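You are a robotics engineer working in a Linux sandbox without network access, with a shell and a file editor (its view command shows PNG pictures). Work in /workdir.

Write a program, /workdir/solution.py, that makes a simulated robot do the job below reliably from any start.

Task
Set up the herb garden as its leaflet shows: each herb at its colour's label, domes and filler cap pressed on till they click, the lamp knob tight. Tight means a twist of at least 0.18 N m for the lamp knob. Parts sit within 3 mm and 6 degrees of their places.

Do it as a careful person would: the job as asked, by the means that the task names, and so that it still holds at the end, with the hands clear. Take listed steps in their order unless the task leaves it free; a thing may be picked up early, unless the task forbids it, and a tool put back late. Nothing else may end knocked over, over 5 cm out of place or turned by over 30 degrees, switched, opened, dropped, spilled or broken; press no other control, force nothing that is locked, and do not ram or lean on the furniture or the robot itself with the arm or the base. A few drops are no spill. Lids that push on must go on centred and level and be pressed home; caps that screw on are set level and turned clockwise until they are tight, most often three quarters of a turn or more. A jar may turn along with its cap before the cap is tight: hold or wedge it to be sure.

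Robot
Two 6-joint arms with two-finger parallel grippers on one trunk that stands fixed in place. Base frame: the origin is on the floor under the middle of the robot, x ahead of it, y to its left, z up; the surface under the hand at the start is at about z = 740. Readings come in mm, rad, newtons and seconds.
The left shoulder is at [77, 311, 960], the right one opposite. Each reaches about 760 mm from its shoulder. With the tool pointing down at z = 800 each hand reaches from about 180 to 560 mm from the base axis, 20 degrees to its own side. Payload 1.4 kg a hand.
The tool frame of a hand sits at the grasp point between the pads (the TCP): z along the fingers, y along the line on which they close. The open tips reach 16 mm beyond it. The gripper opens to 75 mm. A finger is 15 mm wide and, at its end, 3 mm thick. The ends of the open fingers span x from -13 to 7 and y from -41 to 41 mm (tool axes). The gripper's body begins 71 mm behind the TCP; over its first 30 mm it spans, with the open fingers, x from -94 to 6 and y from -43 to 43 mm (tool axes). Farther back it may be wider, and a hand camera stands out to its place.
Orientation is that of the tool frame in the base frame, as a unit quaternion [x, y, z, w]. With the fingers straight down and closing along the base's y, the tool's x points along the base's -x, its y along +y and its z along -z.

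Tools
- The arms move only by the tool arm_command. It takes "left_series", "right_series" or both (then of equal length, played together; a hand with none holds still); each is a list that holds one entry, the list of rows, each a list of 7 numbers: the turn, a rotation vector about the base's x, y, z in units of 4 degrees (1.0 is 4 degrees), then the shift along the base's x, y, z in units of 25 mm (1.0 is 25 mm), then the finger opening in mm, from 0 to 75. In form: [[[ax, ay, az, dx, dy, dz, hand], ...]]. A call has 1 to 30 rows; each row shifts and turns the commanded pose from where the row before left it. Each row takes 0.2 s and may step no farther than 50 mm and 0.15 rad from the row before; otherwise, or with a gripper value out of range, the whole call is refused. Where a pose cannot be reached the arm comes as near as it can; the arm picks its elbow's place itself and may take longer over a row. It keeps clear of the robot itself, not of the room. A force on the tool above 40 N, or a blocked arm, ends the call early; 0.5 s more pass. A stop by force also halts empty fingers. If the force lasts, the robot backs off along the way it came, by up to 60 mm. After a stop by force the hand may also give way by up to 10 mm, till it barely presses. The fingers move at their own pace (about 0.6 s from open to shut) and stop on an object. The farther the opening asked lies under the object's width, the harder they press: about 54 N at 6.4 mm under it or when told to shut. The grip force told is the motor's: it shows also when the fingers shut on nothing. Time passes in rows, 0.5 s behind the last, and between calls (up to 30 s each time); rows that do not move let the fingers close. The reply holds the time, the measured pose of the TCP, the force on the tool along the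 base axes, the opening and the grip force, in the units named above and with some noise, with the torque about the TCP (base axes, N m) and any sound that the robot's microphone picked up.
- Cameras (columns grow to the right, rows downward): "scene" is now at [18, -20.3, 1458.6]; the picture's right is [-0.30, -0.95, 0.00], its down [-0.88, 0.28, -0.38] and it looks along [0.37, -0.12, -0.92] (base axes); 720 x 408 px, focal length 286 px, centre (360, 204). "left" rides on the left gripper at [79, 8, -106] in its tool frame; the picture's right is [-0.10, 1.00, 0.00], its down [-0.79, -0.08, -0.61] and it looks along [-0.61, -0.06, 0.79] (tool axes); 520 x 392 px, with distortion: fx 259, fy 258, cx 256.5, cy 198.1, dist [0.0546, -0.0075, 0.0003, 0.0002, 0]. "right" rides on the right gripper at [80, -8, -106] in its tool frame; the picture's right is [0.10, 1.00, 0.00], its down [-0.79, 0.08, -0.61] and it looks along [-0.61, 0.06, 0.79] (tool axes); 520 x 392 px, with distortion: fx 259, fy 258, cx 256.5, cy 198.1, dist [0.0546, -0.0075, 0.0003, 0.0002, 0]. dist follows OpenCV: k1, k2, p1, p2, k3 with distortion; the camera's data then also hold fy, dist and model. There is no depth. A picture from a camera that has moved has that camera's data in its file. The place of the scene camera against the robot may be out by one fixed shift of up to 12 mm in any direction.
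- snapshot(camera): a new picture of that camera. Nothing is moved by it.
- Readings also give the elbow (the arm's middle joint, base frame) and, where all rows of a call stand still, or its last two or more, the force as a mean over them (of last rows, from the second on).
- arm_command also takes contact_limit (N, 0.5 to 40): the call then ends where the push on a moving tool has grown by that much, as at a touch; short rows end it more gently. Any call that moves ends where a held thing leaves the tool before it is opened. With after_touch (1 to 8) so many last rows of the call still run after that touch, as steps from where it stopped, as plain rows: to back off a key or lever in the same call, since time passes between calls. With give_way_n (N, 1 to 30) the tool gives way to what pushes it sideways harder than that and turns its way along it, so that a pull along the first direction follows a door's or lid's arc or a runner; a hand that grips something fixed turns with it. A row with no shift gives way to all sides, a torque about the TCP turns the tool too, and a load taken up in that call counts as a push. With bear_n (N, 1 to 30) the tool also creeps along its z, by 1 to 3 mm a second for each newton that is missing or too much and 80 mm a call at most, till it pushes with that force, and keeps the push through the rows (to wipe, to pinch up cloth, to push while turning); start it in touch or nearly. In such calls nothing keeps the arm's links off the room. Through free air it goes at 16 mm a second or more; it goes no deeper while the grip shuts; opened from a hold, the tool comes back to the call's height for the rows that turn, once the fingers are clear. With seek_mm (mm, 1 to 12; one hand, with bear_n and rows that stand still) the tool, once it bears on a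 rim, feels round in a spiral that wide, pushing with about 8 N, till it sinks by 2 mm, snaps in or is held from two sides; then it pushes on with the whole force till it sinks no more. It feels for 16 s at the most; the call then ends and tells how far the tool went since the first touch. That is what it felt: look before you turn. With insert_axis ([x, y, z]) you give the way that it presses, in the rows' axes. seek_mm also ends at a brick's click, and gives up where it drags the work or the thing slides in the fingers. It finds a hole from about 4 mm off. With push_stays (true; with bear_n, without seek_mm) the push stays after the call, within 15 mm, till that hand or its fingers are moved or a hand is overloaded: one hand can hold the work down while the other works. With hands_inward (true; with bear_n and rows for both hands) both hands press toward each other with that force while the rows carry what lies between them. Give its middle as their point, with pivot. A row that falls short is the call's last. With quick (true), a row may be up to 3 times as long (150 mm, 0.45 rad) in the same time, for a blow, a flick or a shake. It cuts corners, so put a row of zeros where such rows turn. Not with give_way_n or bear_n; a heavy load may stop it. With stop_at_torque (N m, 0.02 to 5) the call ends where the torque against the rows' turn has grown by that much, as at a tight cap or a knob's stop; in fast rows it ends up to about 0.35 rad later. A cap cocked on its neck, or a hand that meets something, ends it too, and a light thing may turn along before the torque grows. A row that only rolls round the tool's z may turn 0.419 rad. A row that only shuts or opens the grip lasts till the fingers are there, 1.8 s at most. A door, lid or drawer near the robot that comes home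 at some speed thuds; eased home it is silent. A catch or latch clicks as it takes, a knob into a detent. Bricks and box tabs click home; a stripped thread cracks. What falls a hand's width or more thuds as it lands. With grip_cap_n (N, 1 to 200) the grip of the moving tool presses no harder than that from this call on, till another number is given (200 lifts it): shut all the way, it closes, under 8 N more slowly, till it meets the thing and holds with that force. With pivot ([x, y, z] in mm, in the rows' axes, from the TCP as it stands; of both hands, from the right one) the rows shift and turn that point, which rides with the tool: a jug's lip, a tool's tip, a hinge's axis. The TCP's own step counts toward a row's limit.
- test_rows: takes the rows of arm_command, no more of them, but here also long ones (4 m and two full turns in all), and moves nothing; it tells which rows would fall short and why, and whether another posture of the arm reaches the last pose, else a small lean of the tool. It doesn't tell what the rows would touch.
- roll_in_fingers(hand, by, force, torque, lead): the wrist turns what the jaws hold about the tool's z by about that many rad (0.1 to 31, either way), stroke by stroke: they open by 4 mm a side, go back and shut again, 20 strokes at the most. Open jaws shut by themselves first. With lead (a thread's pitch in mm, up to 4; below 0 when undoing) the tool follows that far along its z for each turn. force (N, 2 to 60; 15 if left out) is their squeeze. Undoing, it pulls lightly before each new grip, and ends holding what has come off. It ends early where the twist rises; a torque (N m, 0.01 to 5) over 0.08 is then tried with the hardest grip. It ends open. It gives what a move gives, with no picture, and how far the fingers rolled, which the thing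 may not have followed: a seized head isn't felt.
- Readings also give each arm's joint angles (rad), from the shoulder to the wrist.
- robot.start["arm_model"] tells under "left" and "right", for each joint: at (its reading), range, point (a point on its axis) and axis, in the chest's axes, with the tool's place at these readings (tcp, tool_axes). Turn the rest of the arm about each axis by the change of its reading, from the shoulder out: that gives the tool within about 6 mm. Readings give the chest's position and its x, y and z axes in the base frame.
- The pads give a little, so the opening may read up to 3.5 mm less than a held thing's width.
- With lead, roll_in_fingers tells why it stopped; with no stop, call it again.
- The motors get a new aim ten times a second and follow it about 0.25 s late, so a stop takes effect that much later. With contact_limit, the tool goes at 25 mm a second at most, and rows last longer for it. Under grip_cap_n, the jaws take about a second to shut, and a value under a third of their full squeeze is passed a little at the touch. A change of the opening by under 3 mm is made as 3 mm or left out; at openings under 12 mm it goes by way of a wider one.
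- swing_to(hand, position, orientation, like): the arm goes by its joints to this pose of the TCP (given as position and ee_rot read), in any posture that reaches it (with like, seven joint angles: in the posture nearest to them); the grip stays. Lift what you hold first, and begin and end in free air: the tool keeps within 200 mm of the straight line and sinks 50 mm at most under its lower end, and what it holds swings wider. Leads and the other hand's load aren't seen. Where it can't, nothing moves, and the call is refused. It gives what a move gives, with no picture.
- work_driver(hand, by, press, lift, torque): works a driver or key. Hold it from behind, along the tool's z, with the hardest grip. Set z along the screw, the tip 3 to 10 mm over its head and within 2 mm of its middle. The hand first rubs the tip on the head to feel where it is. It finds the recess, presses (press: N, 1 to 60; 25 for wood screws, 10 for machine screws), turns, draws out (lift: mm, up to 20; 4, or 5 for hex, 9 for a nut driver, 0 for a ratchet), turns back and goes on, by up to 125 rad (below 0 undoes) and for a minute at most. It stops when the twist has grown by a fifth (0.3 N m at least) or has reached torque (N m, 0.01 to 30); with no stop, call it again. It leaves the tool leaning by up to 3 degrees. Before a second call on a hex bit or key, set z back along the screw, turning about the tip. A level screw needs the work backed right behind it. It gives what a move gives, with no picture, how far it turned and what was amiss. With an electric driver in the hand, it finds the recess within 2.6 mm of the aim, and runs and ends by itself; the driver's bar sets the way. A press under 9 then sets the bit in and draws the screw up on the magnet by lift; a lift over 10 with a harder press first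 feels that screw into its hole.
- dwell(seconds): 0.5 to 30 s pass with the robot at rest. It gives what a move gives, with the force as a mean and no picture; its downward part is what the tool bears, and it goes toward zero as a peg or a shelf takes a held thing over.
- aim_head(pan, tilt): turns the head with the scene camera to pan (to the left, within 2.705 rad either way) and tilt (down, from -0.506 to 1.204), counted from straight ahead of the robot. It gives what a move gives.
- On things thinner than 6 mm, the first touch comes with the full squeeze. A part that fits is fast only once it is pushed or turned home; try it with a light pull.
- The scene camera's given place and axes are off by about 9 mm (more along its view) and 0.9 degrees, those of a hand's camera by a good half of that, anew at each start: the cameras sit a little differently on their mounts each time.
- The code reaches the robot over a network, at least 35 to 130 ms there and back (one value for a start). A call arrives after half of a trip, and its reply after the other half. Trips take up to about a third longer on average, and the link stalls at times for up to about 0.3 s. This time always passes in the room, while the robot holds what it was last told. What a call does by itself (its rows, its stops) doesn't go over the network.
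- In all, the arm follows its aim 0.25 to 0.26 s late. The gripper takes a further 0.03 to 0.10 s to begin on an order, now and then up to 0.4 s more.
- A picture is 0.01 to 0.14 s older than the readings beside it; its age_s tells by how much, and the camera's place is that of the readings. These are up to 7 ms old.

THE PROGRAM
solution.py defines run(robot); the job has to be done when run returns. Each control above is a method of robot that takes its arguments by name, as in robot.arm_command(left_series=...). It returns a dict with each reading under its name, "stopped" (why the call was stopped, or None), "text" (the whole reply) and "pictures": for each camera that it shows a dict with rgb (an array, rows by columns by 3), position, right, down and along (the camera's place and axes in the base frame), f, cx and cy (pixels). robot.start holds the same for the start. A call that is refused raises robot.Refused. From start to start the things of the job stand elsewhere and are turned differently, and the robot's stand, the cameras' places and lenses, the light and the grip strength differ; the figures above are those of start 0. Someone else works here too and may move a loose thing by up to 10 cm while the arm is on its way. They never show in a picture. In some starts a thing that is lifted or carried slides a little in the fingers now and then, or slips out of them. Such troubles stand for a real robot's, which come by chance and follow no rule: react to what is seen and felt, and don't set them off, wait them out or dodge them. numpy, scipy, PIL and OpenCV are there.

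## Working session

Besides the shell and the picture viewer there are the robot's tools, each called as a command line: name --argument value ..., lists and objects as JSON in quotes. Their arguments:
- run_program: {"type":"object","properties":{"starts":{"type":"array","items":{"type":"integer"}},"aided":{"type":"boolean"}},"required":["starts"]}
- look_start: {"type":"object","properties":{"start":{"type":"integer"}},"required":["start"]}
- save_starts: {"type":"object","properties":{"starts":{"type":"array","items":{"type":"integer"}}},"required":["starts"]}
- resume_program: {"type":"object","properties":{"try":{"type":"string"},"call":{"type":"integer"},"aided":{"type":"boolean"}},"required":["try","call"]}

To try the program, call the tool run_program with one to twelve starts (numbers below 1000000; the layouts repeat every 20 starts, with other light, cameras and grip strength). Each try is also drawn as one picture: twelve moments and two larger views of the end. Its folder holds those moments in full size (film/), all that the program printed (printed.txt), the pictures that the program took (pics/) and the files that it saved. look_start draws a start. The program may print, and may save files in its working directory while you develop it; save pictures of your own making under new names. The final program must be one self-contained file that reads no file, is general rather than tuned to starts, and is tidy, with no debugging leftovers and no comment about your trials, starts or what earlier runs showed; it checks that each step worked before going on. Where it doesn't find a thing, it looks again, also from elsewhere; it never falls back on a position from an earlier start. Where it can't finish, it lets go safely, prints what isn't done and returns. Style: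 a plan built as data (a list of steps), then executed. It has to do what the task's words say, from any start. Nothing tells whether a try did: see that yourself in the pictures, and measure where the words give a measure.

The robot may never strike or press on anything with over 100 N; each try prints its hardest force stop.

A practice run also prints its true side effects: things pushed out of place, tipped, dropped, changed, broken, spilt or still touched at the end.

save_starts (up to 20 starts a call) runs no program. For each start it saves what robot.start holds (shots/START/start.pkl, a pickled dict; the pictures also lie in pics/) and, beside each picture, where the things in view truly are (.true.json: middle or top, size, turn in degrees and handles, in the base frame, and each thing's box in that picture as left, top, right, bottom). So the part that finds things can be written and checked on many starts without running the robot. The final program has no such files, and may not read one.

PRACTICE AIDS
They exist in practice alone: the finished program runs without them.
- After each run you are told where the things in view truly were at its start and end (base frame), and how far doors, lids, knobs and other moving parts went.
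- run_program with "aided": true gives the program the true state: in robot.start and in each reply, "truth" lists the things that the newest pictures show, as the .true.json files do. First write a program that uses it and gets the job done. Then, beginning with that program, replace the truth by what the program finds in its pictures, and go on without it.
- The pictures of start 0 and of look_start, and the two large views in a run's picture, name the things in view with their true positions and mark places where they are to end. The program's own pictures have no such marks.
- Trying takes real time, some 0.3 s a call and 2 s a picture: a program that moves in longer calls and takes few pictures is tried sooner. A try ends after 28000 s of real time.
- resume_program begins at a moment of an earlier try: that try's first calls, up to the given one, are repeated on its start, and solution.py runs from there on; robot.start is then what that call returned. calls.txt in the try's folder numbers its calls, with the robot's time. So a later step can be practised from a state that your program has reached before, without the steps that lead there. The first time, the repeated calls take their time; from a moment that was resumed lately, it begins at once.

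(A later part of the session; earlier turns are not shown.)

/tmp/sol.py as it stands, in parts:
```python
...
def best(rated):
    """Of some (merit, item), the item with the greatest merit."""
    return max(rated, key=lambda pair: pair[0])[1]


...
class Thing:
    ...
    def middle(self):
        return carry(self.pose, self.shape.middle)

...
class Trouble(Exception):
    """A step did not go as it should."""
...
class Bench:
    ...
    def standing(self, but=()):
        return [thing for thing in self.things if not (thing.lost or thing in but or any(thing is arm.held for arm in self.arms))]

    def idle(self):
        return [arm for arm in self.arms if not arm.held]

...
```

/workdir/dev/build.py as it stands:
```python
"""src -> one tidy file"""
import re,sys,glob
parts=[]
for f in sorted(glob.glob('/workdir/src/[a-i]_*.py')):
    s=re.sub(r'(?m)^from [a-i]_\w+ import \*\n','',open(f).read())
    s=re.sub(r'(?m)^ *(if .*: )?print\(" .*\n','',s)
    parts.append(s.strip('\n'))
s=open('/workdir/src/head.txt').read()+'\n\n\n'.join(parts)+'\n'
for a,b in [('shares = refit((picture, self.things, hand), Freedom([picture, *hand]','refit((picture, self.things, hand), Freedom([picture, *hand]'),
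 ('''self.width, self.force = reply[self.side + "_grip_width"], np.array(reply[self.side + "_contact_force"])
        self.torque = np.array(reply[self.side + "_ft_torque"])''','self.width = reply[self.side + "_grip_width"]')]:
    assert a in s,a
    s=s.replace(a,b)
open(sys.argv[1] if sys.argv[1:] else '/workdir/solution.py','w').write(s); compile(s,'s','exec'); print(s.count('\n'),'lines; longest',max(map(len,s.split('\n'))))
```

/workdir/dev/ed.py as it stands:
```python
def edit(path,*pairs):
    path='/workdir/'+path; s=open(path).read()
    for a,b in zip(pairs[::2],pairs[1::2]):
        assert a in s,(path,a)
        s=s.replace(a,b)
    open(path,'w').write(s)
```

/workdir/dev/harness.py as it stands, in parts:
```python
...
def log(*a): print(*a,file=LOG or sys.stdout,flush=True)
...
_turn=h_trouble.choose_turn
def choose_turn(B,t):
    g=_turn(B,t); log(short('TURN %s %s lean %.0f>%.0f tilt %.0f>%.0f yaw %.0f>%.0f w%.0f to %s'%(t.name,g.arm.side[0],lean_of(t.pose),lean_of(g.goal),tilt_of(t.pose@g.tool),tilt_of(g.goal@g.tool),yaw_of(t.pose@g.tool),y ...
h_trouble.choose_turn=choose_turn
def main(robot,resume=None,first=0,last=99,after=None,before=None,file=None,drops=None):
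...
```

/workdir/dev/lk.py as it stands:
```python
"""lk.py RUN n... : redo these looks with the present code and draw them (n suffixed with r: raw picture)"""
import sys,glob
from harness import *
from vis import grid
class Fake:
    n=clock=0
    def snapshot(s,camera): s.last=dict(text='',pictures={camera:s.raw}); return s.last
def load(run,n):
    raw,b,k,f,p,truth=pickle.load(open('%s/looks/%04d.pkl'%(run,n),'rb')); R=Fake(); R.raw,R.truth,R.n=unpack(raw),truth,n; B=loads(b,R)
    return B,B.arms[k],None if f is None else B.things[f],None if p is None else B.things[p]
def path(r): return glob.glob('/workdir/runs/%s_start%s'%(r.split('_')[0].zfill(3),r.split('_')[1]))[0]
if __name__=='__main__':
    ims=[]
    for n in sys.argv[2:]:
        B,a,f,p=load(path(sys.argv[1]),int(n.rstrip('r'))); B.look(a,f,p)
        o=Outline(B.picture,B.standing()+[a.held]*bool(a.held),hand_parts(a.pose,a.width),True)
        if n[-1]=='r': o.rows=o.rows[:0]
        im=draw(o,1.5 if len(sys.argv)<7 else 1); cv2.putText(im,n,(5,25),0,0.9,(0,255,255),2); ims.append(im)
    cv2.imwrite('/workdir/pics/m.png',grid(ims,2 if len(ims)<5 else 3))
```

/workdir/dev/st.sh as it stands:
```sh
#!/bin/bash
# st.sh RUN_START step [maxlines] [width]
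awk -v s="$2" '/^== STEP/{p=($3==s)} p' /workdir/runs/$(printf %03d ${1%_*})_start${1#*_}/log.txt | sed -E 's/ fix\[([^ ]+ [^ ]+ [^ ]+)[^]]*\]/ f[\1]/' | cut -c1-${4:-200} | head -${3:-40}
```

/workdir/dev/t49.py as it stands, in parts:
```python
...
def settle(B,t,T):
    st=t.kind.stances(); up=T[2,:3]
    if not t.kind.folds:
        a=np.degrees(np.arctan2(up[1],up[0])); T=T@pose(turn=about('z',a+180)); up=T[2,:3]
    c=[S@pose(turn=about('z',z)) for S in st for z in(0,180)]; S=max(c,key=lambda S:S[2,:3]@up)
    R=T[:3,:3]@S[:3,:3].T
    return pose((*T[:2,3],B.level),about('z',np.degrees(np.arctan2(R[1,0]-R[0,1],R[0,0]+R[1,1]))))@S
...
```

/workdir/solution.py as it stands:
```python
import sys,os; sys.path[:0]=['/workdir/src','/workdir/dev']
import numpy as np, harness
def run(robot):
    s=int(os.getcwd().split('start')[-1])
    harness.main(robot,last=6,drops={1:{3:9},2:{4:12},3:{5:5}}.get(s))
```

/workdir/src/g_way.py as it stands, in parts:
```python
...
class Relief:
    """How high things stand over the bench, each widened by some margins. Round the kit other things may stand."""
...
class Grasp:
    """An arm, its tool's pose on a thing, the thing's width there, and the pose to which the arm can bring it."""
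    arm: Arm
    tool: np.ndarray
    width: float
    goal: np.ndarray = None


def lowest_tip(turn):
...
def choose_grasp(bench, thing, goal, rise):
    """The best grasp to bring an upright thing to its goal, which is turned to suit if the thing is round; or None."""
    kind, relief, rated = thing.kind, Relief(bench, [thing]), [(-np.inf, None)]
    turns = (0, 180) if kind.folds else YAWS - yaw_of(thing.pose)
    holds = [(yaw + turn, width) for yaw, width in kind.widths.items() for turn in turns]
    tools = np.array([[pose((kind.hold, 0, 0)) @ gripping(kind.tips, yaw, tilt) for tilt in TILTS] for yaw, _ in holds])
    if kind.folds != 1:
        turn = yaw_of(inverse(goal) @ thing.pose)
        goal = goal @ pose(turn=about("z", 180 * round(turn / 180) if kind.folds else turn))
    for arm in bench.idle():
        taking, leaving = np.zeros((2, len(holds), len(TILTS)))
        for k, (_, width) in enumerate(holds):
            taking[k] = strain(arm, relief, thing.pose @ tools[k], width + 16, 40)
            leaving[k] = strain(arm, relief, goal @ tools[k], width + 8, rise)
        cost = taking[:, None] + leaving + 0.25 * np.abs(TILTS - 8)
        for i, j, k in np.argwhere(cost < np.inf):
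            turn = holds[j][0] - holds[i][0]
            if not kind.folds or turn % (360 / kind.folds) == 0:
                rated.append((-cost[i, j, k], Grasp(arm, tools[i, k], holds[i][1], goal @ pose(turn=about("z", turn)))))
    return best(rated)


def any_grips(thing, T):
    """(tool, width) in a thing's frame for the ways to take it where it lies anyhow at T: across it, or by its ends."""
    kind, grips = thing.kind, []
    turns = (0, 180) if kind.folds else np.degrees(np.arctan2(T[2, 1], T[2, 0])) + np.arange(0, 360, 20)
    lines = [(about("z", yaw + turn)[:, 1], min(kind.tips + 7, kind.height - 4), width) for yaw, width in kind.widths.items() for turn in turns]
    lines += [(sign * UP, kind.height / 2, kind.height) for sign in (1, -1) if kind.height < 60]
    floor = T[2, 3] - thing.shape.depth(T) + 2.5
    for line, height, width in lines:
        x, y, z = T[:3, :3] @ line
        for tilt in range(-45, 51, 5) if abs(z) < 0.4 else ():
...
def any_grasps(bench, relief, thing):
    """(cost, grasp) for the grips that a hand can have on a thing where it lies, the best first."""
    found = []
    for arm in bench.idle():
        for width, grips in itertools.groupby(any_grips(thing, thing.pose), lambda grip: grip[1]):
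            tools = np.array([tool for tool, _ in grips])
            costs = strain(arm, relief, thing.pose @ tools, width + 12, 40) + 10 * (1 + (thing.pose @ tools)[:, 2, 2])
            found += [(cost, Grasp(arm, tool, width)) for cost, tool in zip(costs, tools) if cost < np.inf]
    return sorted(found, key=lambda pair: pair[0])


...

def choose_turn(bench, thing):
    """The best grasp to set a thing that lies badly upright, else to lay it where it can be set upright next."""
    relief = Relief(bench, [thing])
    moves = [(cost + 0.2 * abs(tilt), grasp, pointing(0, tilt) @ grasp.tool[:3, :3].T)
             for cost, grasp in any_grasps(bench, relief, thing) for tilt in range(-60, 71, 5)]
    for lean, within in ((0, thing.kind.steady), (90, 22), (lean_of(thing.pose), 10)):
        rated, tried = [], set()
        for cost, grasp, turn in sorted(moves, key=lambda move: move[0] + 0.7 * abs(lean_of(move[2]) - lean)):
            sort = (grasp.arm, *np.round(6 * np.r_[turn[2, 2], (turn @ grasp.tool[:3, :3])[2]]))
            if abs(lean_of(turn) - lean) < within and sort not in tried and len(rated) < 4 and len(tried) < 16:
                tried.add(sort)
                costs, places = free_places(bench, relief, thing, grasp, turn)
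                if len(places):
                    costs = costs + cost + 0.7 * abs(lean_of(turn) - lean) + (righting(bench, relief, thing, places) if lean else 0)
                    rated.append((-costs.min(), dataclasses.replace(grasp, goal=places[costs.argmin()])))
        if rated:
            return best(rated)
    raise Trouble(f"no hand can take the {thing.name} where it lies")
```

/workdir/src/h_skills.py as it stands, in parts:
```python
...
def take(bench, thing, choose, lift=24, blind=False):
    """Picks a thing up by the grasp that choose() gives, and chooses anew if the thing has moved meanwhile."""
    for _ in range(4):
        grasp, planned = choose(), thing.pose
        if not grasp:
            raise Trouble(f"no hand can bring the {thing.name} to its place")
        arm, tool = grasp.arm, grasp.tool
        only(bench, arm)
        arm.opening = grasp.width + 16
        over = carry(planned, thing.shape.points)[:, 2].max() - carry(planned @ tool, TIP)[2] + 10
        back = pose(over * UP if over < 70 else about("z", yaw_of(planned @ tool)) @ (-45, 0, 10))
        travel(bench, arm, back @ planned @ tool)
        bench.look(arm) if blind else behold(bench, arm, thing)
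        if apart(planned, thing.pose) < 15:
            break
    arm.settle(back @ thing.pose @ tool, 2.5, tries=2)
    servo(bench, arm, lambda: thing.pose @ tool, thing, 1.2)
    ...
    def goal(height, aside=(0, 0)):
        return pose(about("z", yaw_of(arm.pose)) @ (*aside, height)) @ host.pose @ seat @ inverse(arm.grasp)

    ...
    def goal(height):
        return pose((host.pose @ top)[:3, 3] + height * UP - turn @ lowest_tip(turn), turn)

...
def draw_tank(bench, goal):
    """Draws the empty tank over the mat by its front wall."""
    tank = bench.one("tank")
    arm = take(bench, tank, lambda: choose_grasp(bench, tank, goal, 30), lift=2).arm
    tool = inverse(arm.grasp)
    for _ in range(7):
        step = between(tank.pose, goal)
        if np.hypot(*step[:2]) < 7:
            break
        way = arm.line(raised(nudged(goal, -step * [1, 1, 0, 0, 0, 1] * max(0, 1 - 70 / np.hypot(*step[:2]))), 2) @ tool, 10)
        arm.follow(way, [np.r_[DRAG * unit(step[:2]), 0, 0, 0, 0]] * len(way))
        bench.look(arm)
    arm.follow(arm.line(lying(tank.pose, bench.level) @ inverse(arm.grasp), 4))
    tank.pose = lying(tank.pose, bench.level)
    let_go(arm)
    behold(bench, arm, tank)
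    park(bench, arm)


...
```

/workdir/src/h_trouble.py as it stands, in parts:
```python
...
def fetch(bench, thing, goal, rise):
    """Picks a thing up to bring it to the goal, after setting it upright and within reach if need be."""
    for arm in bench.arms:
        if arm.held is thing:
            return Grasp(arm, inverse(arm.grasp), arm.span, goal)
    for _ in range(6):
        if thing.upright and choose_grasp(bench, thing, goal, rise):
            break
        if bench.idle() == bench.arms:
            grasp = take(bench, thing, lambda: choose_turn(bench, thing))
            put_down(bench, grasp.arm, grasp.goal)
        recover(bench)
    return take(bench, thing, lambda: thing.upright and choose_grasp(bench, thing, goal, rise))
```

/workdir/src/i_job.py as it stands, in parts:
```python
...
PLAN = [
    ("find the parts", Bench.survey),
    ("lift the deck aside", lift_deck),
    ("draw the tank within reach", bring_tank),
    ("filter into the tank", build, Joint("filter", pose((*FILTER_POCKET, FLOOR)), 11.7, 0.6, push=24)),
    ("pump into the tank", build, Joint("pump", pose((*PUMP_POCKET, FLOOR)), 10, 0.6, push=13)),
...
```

View /workdir/pics/m.png

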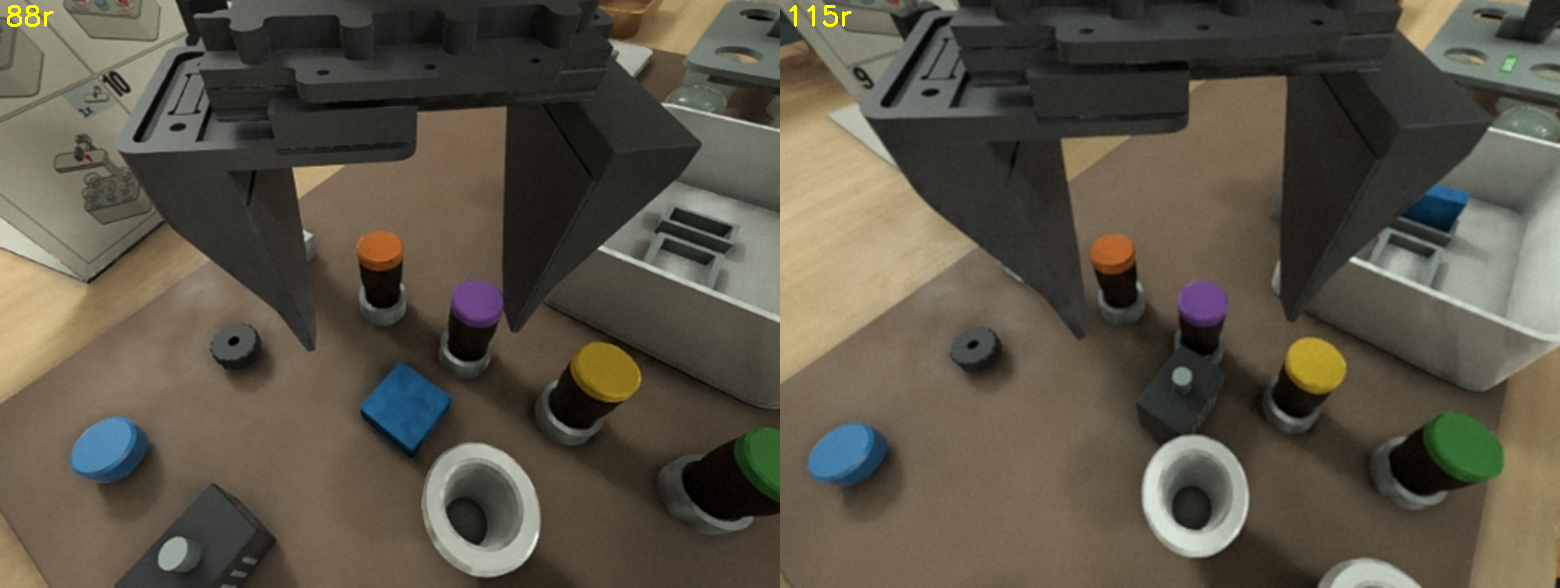

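```bash
cd /workdir/dev; cat > when.py <<'E'
"""when.py RUN_START name : changes in the truth of things by look"""
import sys,glob,pickle,os
from lk import path
last=None
for f in sorted(glob.glob(path(sys.argv[1])+'/looks/[0-9]*.pkl')):
    tr=pickle.load(open(f,'rb'))[5] or []
    now=[(e['centre'],e.get('tilt')) for e in tr if sys.argv[2] in e['name']]
    seen=globals().setdefault('seen',[])
    new=[x for x in now if x not in seen]; seen+=new
    if new: print(os.path.basename(f),new)
E
python when.py 29_1 basket; ./st.sh 29_1 4 12 190;  ./st.sh 29_1 6 6 190;
```

```text
0032.pkl [([434.0, 265.0, 773.0], 0), ([434.0, 191.0, 773.0], 0), ([362.0, 265.0, 773.0], 0), ([362.0, 191.0, 773.0], 0)]
0102.pkl [([407.0, 249.0, 776.0], 24)]
0106.pkl [([426.0, 260.0, 766.0], 77)]
== STEP 4 call 100 pump into the tank
102 180s take l tcp[514 261 821] y-1 t9 f[1.1 -1.1 1.1] w55.8 0.75 | pump 0.92/145 d[-0.2 -0.2 0] E:pum[0.1 -0.1 0]
104 183s take l tcp[513 261 782] y-1 t9 f[0 -0.4 0.4] w55.8 0.73 | pump 0.91/173 d[0.1 0.1 -0] E:pum[0.2 0 0]
106 185s take l tcp[513 262 780] y-1 t9 f[-0.1 0.1 -0.2] w39.4 0.70 | pump 0.79/145 d[0 0.1 -0.1] E:pum[0.2 0.1 -0]
109 195s insert l tcp[398 -10 813] y-1 t9 f[-0.1 4 -1.1] w39.4 0.85 | tank 0.86/1155 d[-0.3 1.4 -0.2] | pump 0.78/135 rel[1.3 25.7 32.9] E:pum[1 -0.2 -0.1]
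111 196s insert l tcp[397 -12 799] y-1 t9 f[0.2 1 -0.5] w39.4 0.82 | tank 0.83/1146 d[0.1 0.1 -0] | pump 0.70/135 rel[0.5 22.6 18.5] E:pum[0.3 -0.9 -0.5]
113 198s insert l tcp[396 -12 787] y-1 t9 f[0.7 0 0.3] w39.4 0.82 | tank 0.85/1094 d[0 0.1 -0] | pump 0.64/112 rel[-0.5 22.8 6.4] E:pum[0.2 -0.6 0.4]
117 203s fit_in l tcp[395 -13 811] y-1 t9 f[-0.3 -0.6 0.2] w50.7 0.84 | tank 0.83/1194 d[0 -0.1 0] | pump 0.88/125 rel[-0.2 22.6 5.3] E:pum[0.6 -0.9 -0.7]
P  placed pump 0.88 125 [-0.2 0.6 -0.7 0.1 0.4 -0.2]
== STEP 6 call 146 filler cap pressed on
149 254s take l tcp[587 258 804] y0 t12 f[1 -1.5 0.9] w41.5 0.85 | cap 0.89/62 d[-0.3 -0.2 0] E:cap[0.1 -0.1 0.2]
153 258s take l tcp[585 259 778] y0 t12 f[-0.2 -0.4 -0.2] w41.5 0.85 | cap 0.89/72 d[0.2 0 0] E:cap[0.2 -0.1 0.2]
155 260s take l tcp[584 259 776] y-0 t12 f[0.2 0.3 -0.1] w25.2 0.85 | cap 0.95/50 d[-0.4 0.1 0] E:cap[-0.1 0.1 0.3]
158 269s insert l tcp[352 -27 873] y-30 t12 f[0.9 2.5 -1.2] w25.2 0.90 | tank 0.98/933 d[0.1 -1.2 0.2] | cap 0.96/50 rel[-43.9 5.4 96.7] E:cap[0 -0.1 -0]
161 272s insert l tcp[351 -31 841] y-30 t12 f[-0.8 -0.1 -0.8] w25.2 0.89 | tank 0.97/994 d[0.1 0 0] | cap 0.84/50 rel[-45.4 0.7 65.2] E:cap[0.7 -0.7 0.5]
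```

```bash
cd /workdir/dev; cat t49.py; grep -l "no hand can take" ../runs/028_*/log.txt; for r in 28_27 28_28 28_25; do grep -B12 -m1 "no hand can take" ../runs/0${r%_*}_start${r#*_}/log.txt | grep -E "SOUGHT|STEP|TURN" | cut -c1-150; done
```

```text
"""offline: how many moves does it take to right a fallen part?"""
from lk import *
import time
CASES={'filter':4,'pump':5,'cap':7,'basket':9,'thyme':14,'dome':17,'mast':20,'knob':22}
rng=np.random.default_rng(int(sys.argv[2]))
def settle(B,t,T):
    st=t.kind.stances(); up=T[2,:3]
    if not t.kind.folds:
        a=np.degrees(np.arctan2(up[1],up[0])); T=T@pose(turn=about('z',a+180)); up=T[2,:3]
    c=[S@pose(turn=about('z',z)) for S in st for z in(0,180)]; S=max(c,key=lambda S:S[2,:3]@up)
    R=T[:3,:3]@S[:3,:3].T
    return pose((*T[:2,3],B.level),about('z',np.degrees(np.arctan2(R[1,0]-R[0,1],R[0,0]+R[1,1]))))@S
for name in sys.argv[3:] or CASES:
    k=CASES[name]; b=pickle.load(open(path('25_2')+'/state%d.pkl'%k,'rb'))[0]; joint=J.PLAN[k][2]
    for si,S in enumerate(KIT[name].stances()):
        if not si: continue
        res=[]; t0=time.time()
        for n in range(int(sys.argv[1])):
            B=loads(b,Fake()); host=B.one(joint.host); goal=host.pose@joint.seat
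            t=min((x for x in B.named(name) if not x.host),key=lambda x:np.linalg.norm(x.pose[:3,3]-goal[:3,3])); rel=Relief(B,[t])
            for _ in range(2000):
                at=t.pose[:2,3]+rng.uniform()*(goal[:2,3]-t.pose[:2,3])+rng.normal(0,25,2); T=pose((*at,B.level),about('z',rng.uniform(0,360)))@S
                if rel.room([raised(T,8)],t.shape.skin(6),True)[0]>1: break
            t.pose=T; s=''
            for m in range(5):
                if t.upright and choose_grasp(B,t,goal,joint.depth+15): break
                try: g=choose_turn(B,t)
                except Trouble: s+='X'; break
                t.pose=settle(B,t,g.goal); s+='u' if t.upright else 'd' if lean_of(t.pose)>150 else 's'
            res.append(s)
        print(name,round(lean_of(S)),' '.join(res),'%.0fs'%((time.time()-t0)/len(res)),flush=True)
../runs/028_start22/log.txt
../runs/028_start27/log.txt
../runs/028_start28/log.txt
== STEP 12 call 369 herb at its label
SOUGHT dill True at [427.9 85.6 778.7] lean 63 true [430.2 83.2 778.1]
== STEP 8 call 209 basket into the deck
SOUGHT basket True at [475.9 69.2 764.1] lean 79 true [475.9 69.1 764.5]
```

```bash
cd /workdir; cat > /tmp/e3.py <<'E'
import sys; sys.path[:0]=['/workdir/dev']
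from ed import edit
edit('src/g_way.py',
'''    """An arm, its tool's pose on a thing, the thing's width there, and the pose to which the arm can bring it."""''',
'''    """An arm, its tool's pose on a thing, the thing's width there, the pose to which the arm can bring it,
    and by how much the fingers open wider."""''',
'''    goal: np.ndarray = None
''','''    goal: np.ndarray = None
    play: float = 16
''',
'''    for arm in bench.idle():
        for width, grips in itertools.groupby(''','''    for arm, play in itertools.product(bench.idle(), (14, 7)):
        for width, grips in itertools.groupby(''',
'''thing.pose @ tools, width + 12, 40) + 10 * (1 + (thing.pose @ tools)[:, 2, 2])
            found += [(cost, Grasp(arm, tool, width))''','''thing.pose @ tools, width + play, 40) + 10 * (1 + (thing.pose @ tools)[:, 2, 2]) + 200 / play
            found += [(cost, Grasp(arm, tool, width, play=play))''',
'''def choose_turn(bench, thing):
    """The best grasp to set a thing that lies badly upright, else to lay it where it can be set upright next."""
    relief = Relief(bench, [thing])''','''def choose_turn(bench, thing, without=()):
    """The best grasp to set a thing upright on a free place, else to lay it where it can be set upright next; or None."""
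    relief = Relief(bench, [thing, *without])''',
'''            return best(rated)
    raise Trouble(f"no hand can take the {thing.name} where it lies")''','''            return best(rated)
    return None


def next_to_move(bench, thing):
    """The thing itself if a hand can take it where it lies, else a loose part that hems it in."""
    near = [other for other in bench.standing([thing]) if other.kind.count and not other.host and other.shape.radius < 50]
    near.sort(key=lambda other: np.linalg.norm(other.middle - thing.middle))
    for k, other in enumerate([thing] + near[:4]):
        if choose_turn(bench, thing, near[:k]):
            return other
    raise Trouble(f"no hand can take the {thing.name} where it lies")''')
edit('src/h_skills.py','arm.opening = grasp.width + 16','arm.opening = grasp.width + grasp.play')
edit('src/h_trouble.py','''            grasp = take(bench, thing, lambda: choose_turn(bench, thing))
''','''            moved = next_to_move(bench, thing)
            grasp = take(bench, moved, lambda: choose_turn(bench, moved))
''')
edit('dev/harness.py','''    g=_turn(B,t); log(''','''    g=_turn(B,t)
    if g: log(''','''g.goal[:3,3]))); return g''','''g.goal[:3,3])))
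    return g''')
edit('dev/t49.py','''CASES={'filter':4,'pump':5,'cap':7,'basket':9,'thyme':14,'dome':17,'mast':20,'knob':22}''','''CASES={'filter':4,'pump':5,'cap':7,'basket':8,'thyme':13,'dome':17,'mast':20,'knob':22}''',
"path('25_2')","path('28_20')","joint=J.PLAN[k][2]","joint=J.PLAN[k-1][2]","        if not si: continue\n","",
'''                try: g=choose_turn(B,t)
                except Trouble: s+='X'; break
                t.pose=settle(B,t,g.goal); s+=''','''                try: u=next_to_move(B,t)
                except Trouble: s+='X(%d,%d)'%tuple(t.middle[:2]); break
                g=g_way.choose_turn(B,u)
                if not g: s+='Y'; break
                u.pose=settle(B,u,g.goal)
                if u is not t: s+='n'; continue
                s+='.'*(g.play<10); s+=''','range(5)','range(7)',"res.append(s)","res.append(s or '-')")
E
python /tmp/e3.py; cd dev; (OMP_NUM_THREADS=1 timeout 550 python t49.py 12 1 filter pump cap > /tmp/o1.txt 2>&1 & OMP_NUM_THREADS=1 timeout 550 python t49.py 12 1 basket thyme knob > /tmp/o2.txt 2>&1; wait); cat /tmp/o1.txt /tmp/o2.txt
```

```text
filter 0 - X(420,33) - - .u - - - .u - - - 1s
filter 90 ssuu sssssss u sssssss su sssssss sssssss sssssss u .su X(510,143) ssu 10s
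pump 0 - - - - - - - n - - - - 1s
pump 90 su su su su su u su u su su ssu su 8s
pump 90 su nu su su u u su su su su u u 7s
pump 180 dsu dsu suu ssu dssu ddsu ndddssu dssu nnddddd dsu su dssssu 17s
cap 0 - - - - - - - - - - - - 1s
basket 0 - - - - - - - - - - - - 1s
basket 77 nsu u u n.su su u u su u u .u .su 8s
basket 180 su .ssu su ssu su su X(490,8) ssu ndssu su su .su 18s
thyme 0 - - - - - - - - - - - - 1s
thyme 85 u u su u u u su su su .u u n.u 7s
```

```bash
cd /workdir; python dev/build.py; cp -r src /tmp/src_030; cp solution.py /tmp/sol_030.py; python -m pyflakes solution.py 2>&1 | head; python -c "import solution; print(len(solution.PLAN))"; rm -rf __pycache__
```

```text
1916 lines; longest 152
python3.13: No module named pyflakes
24
```

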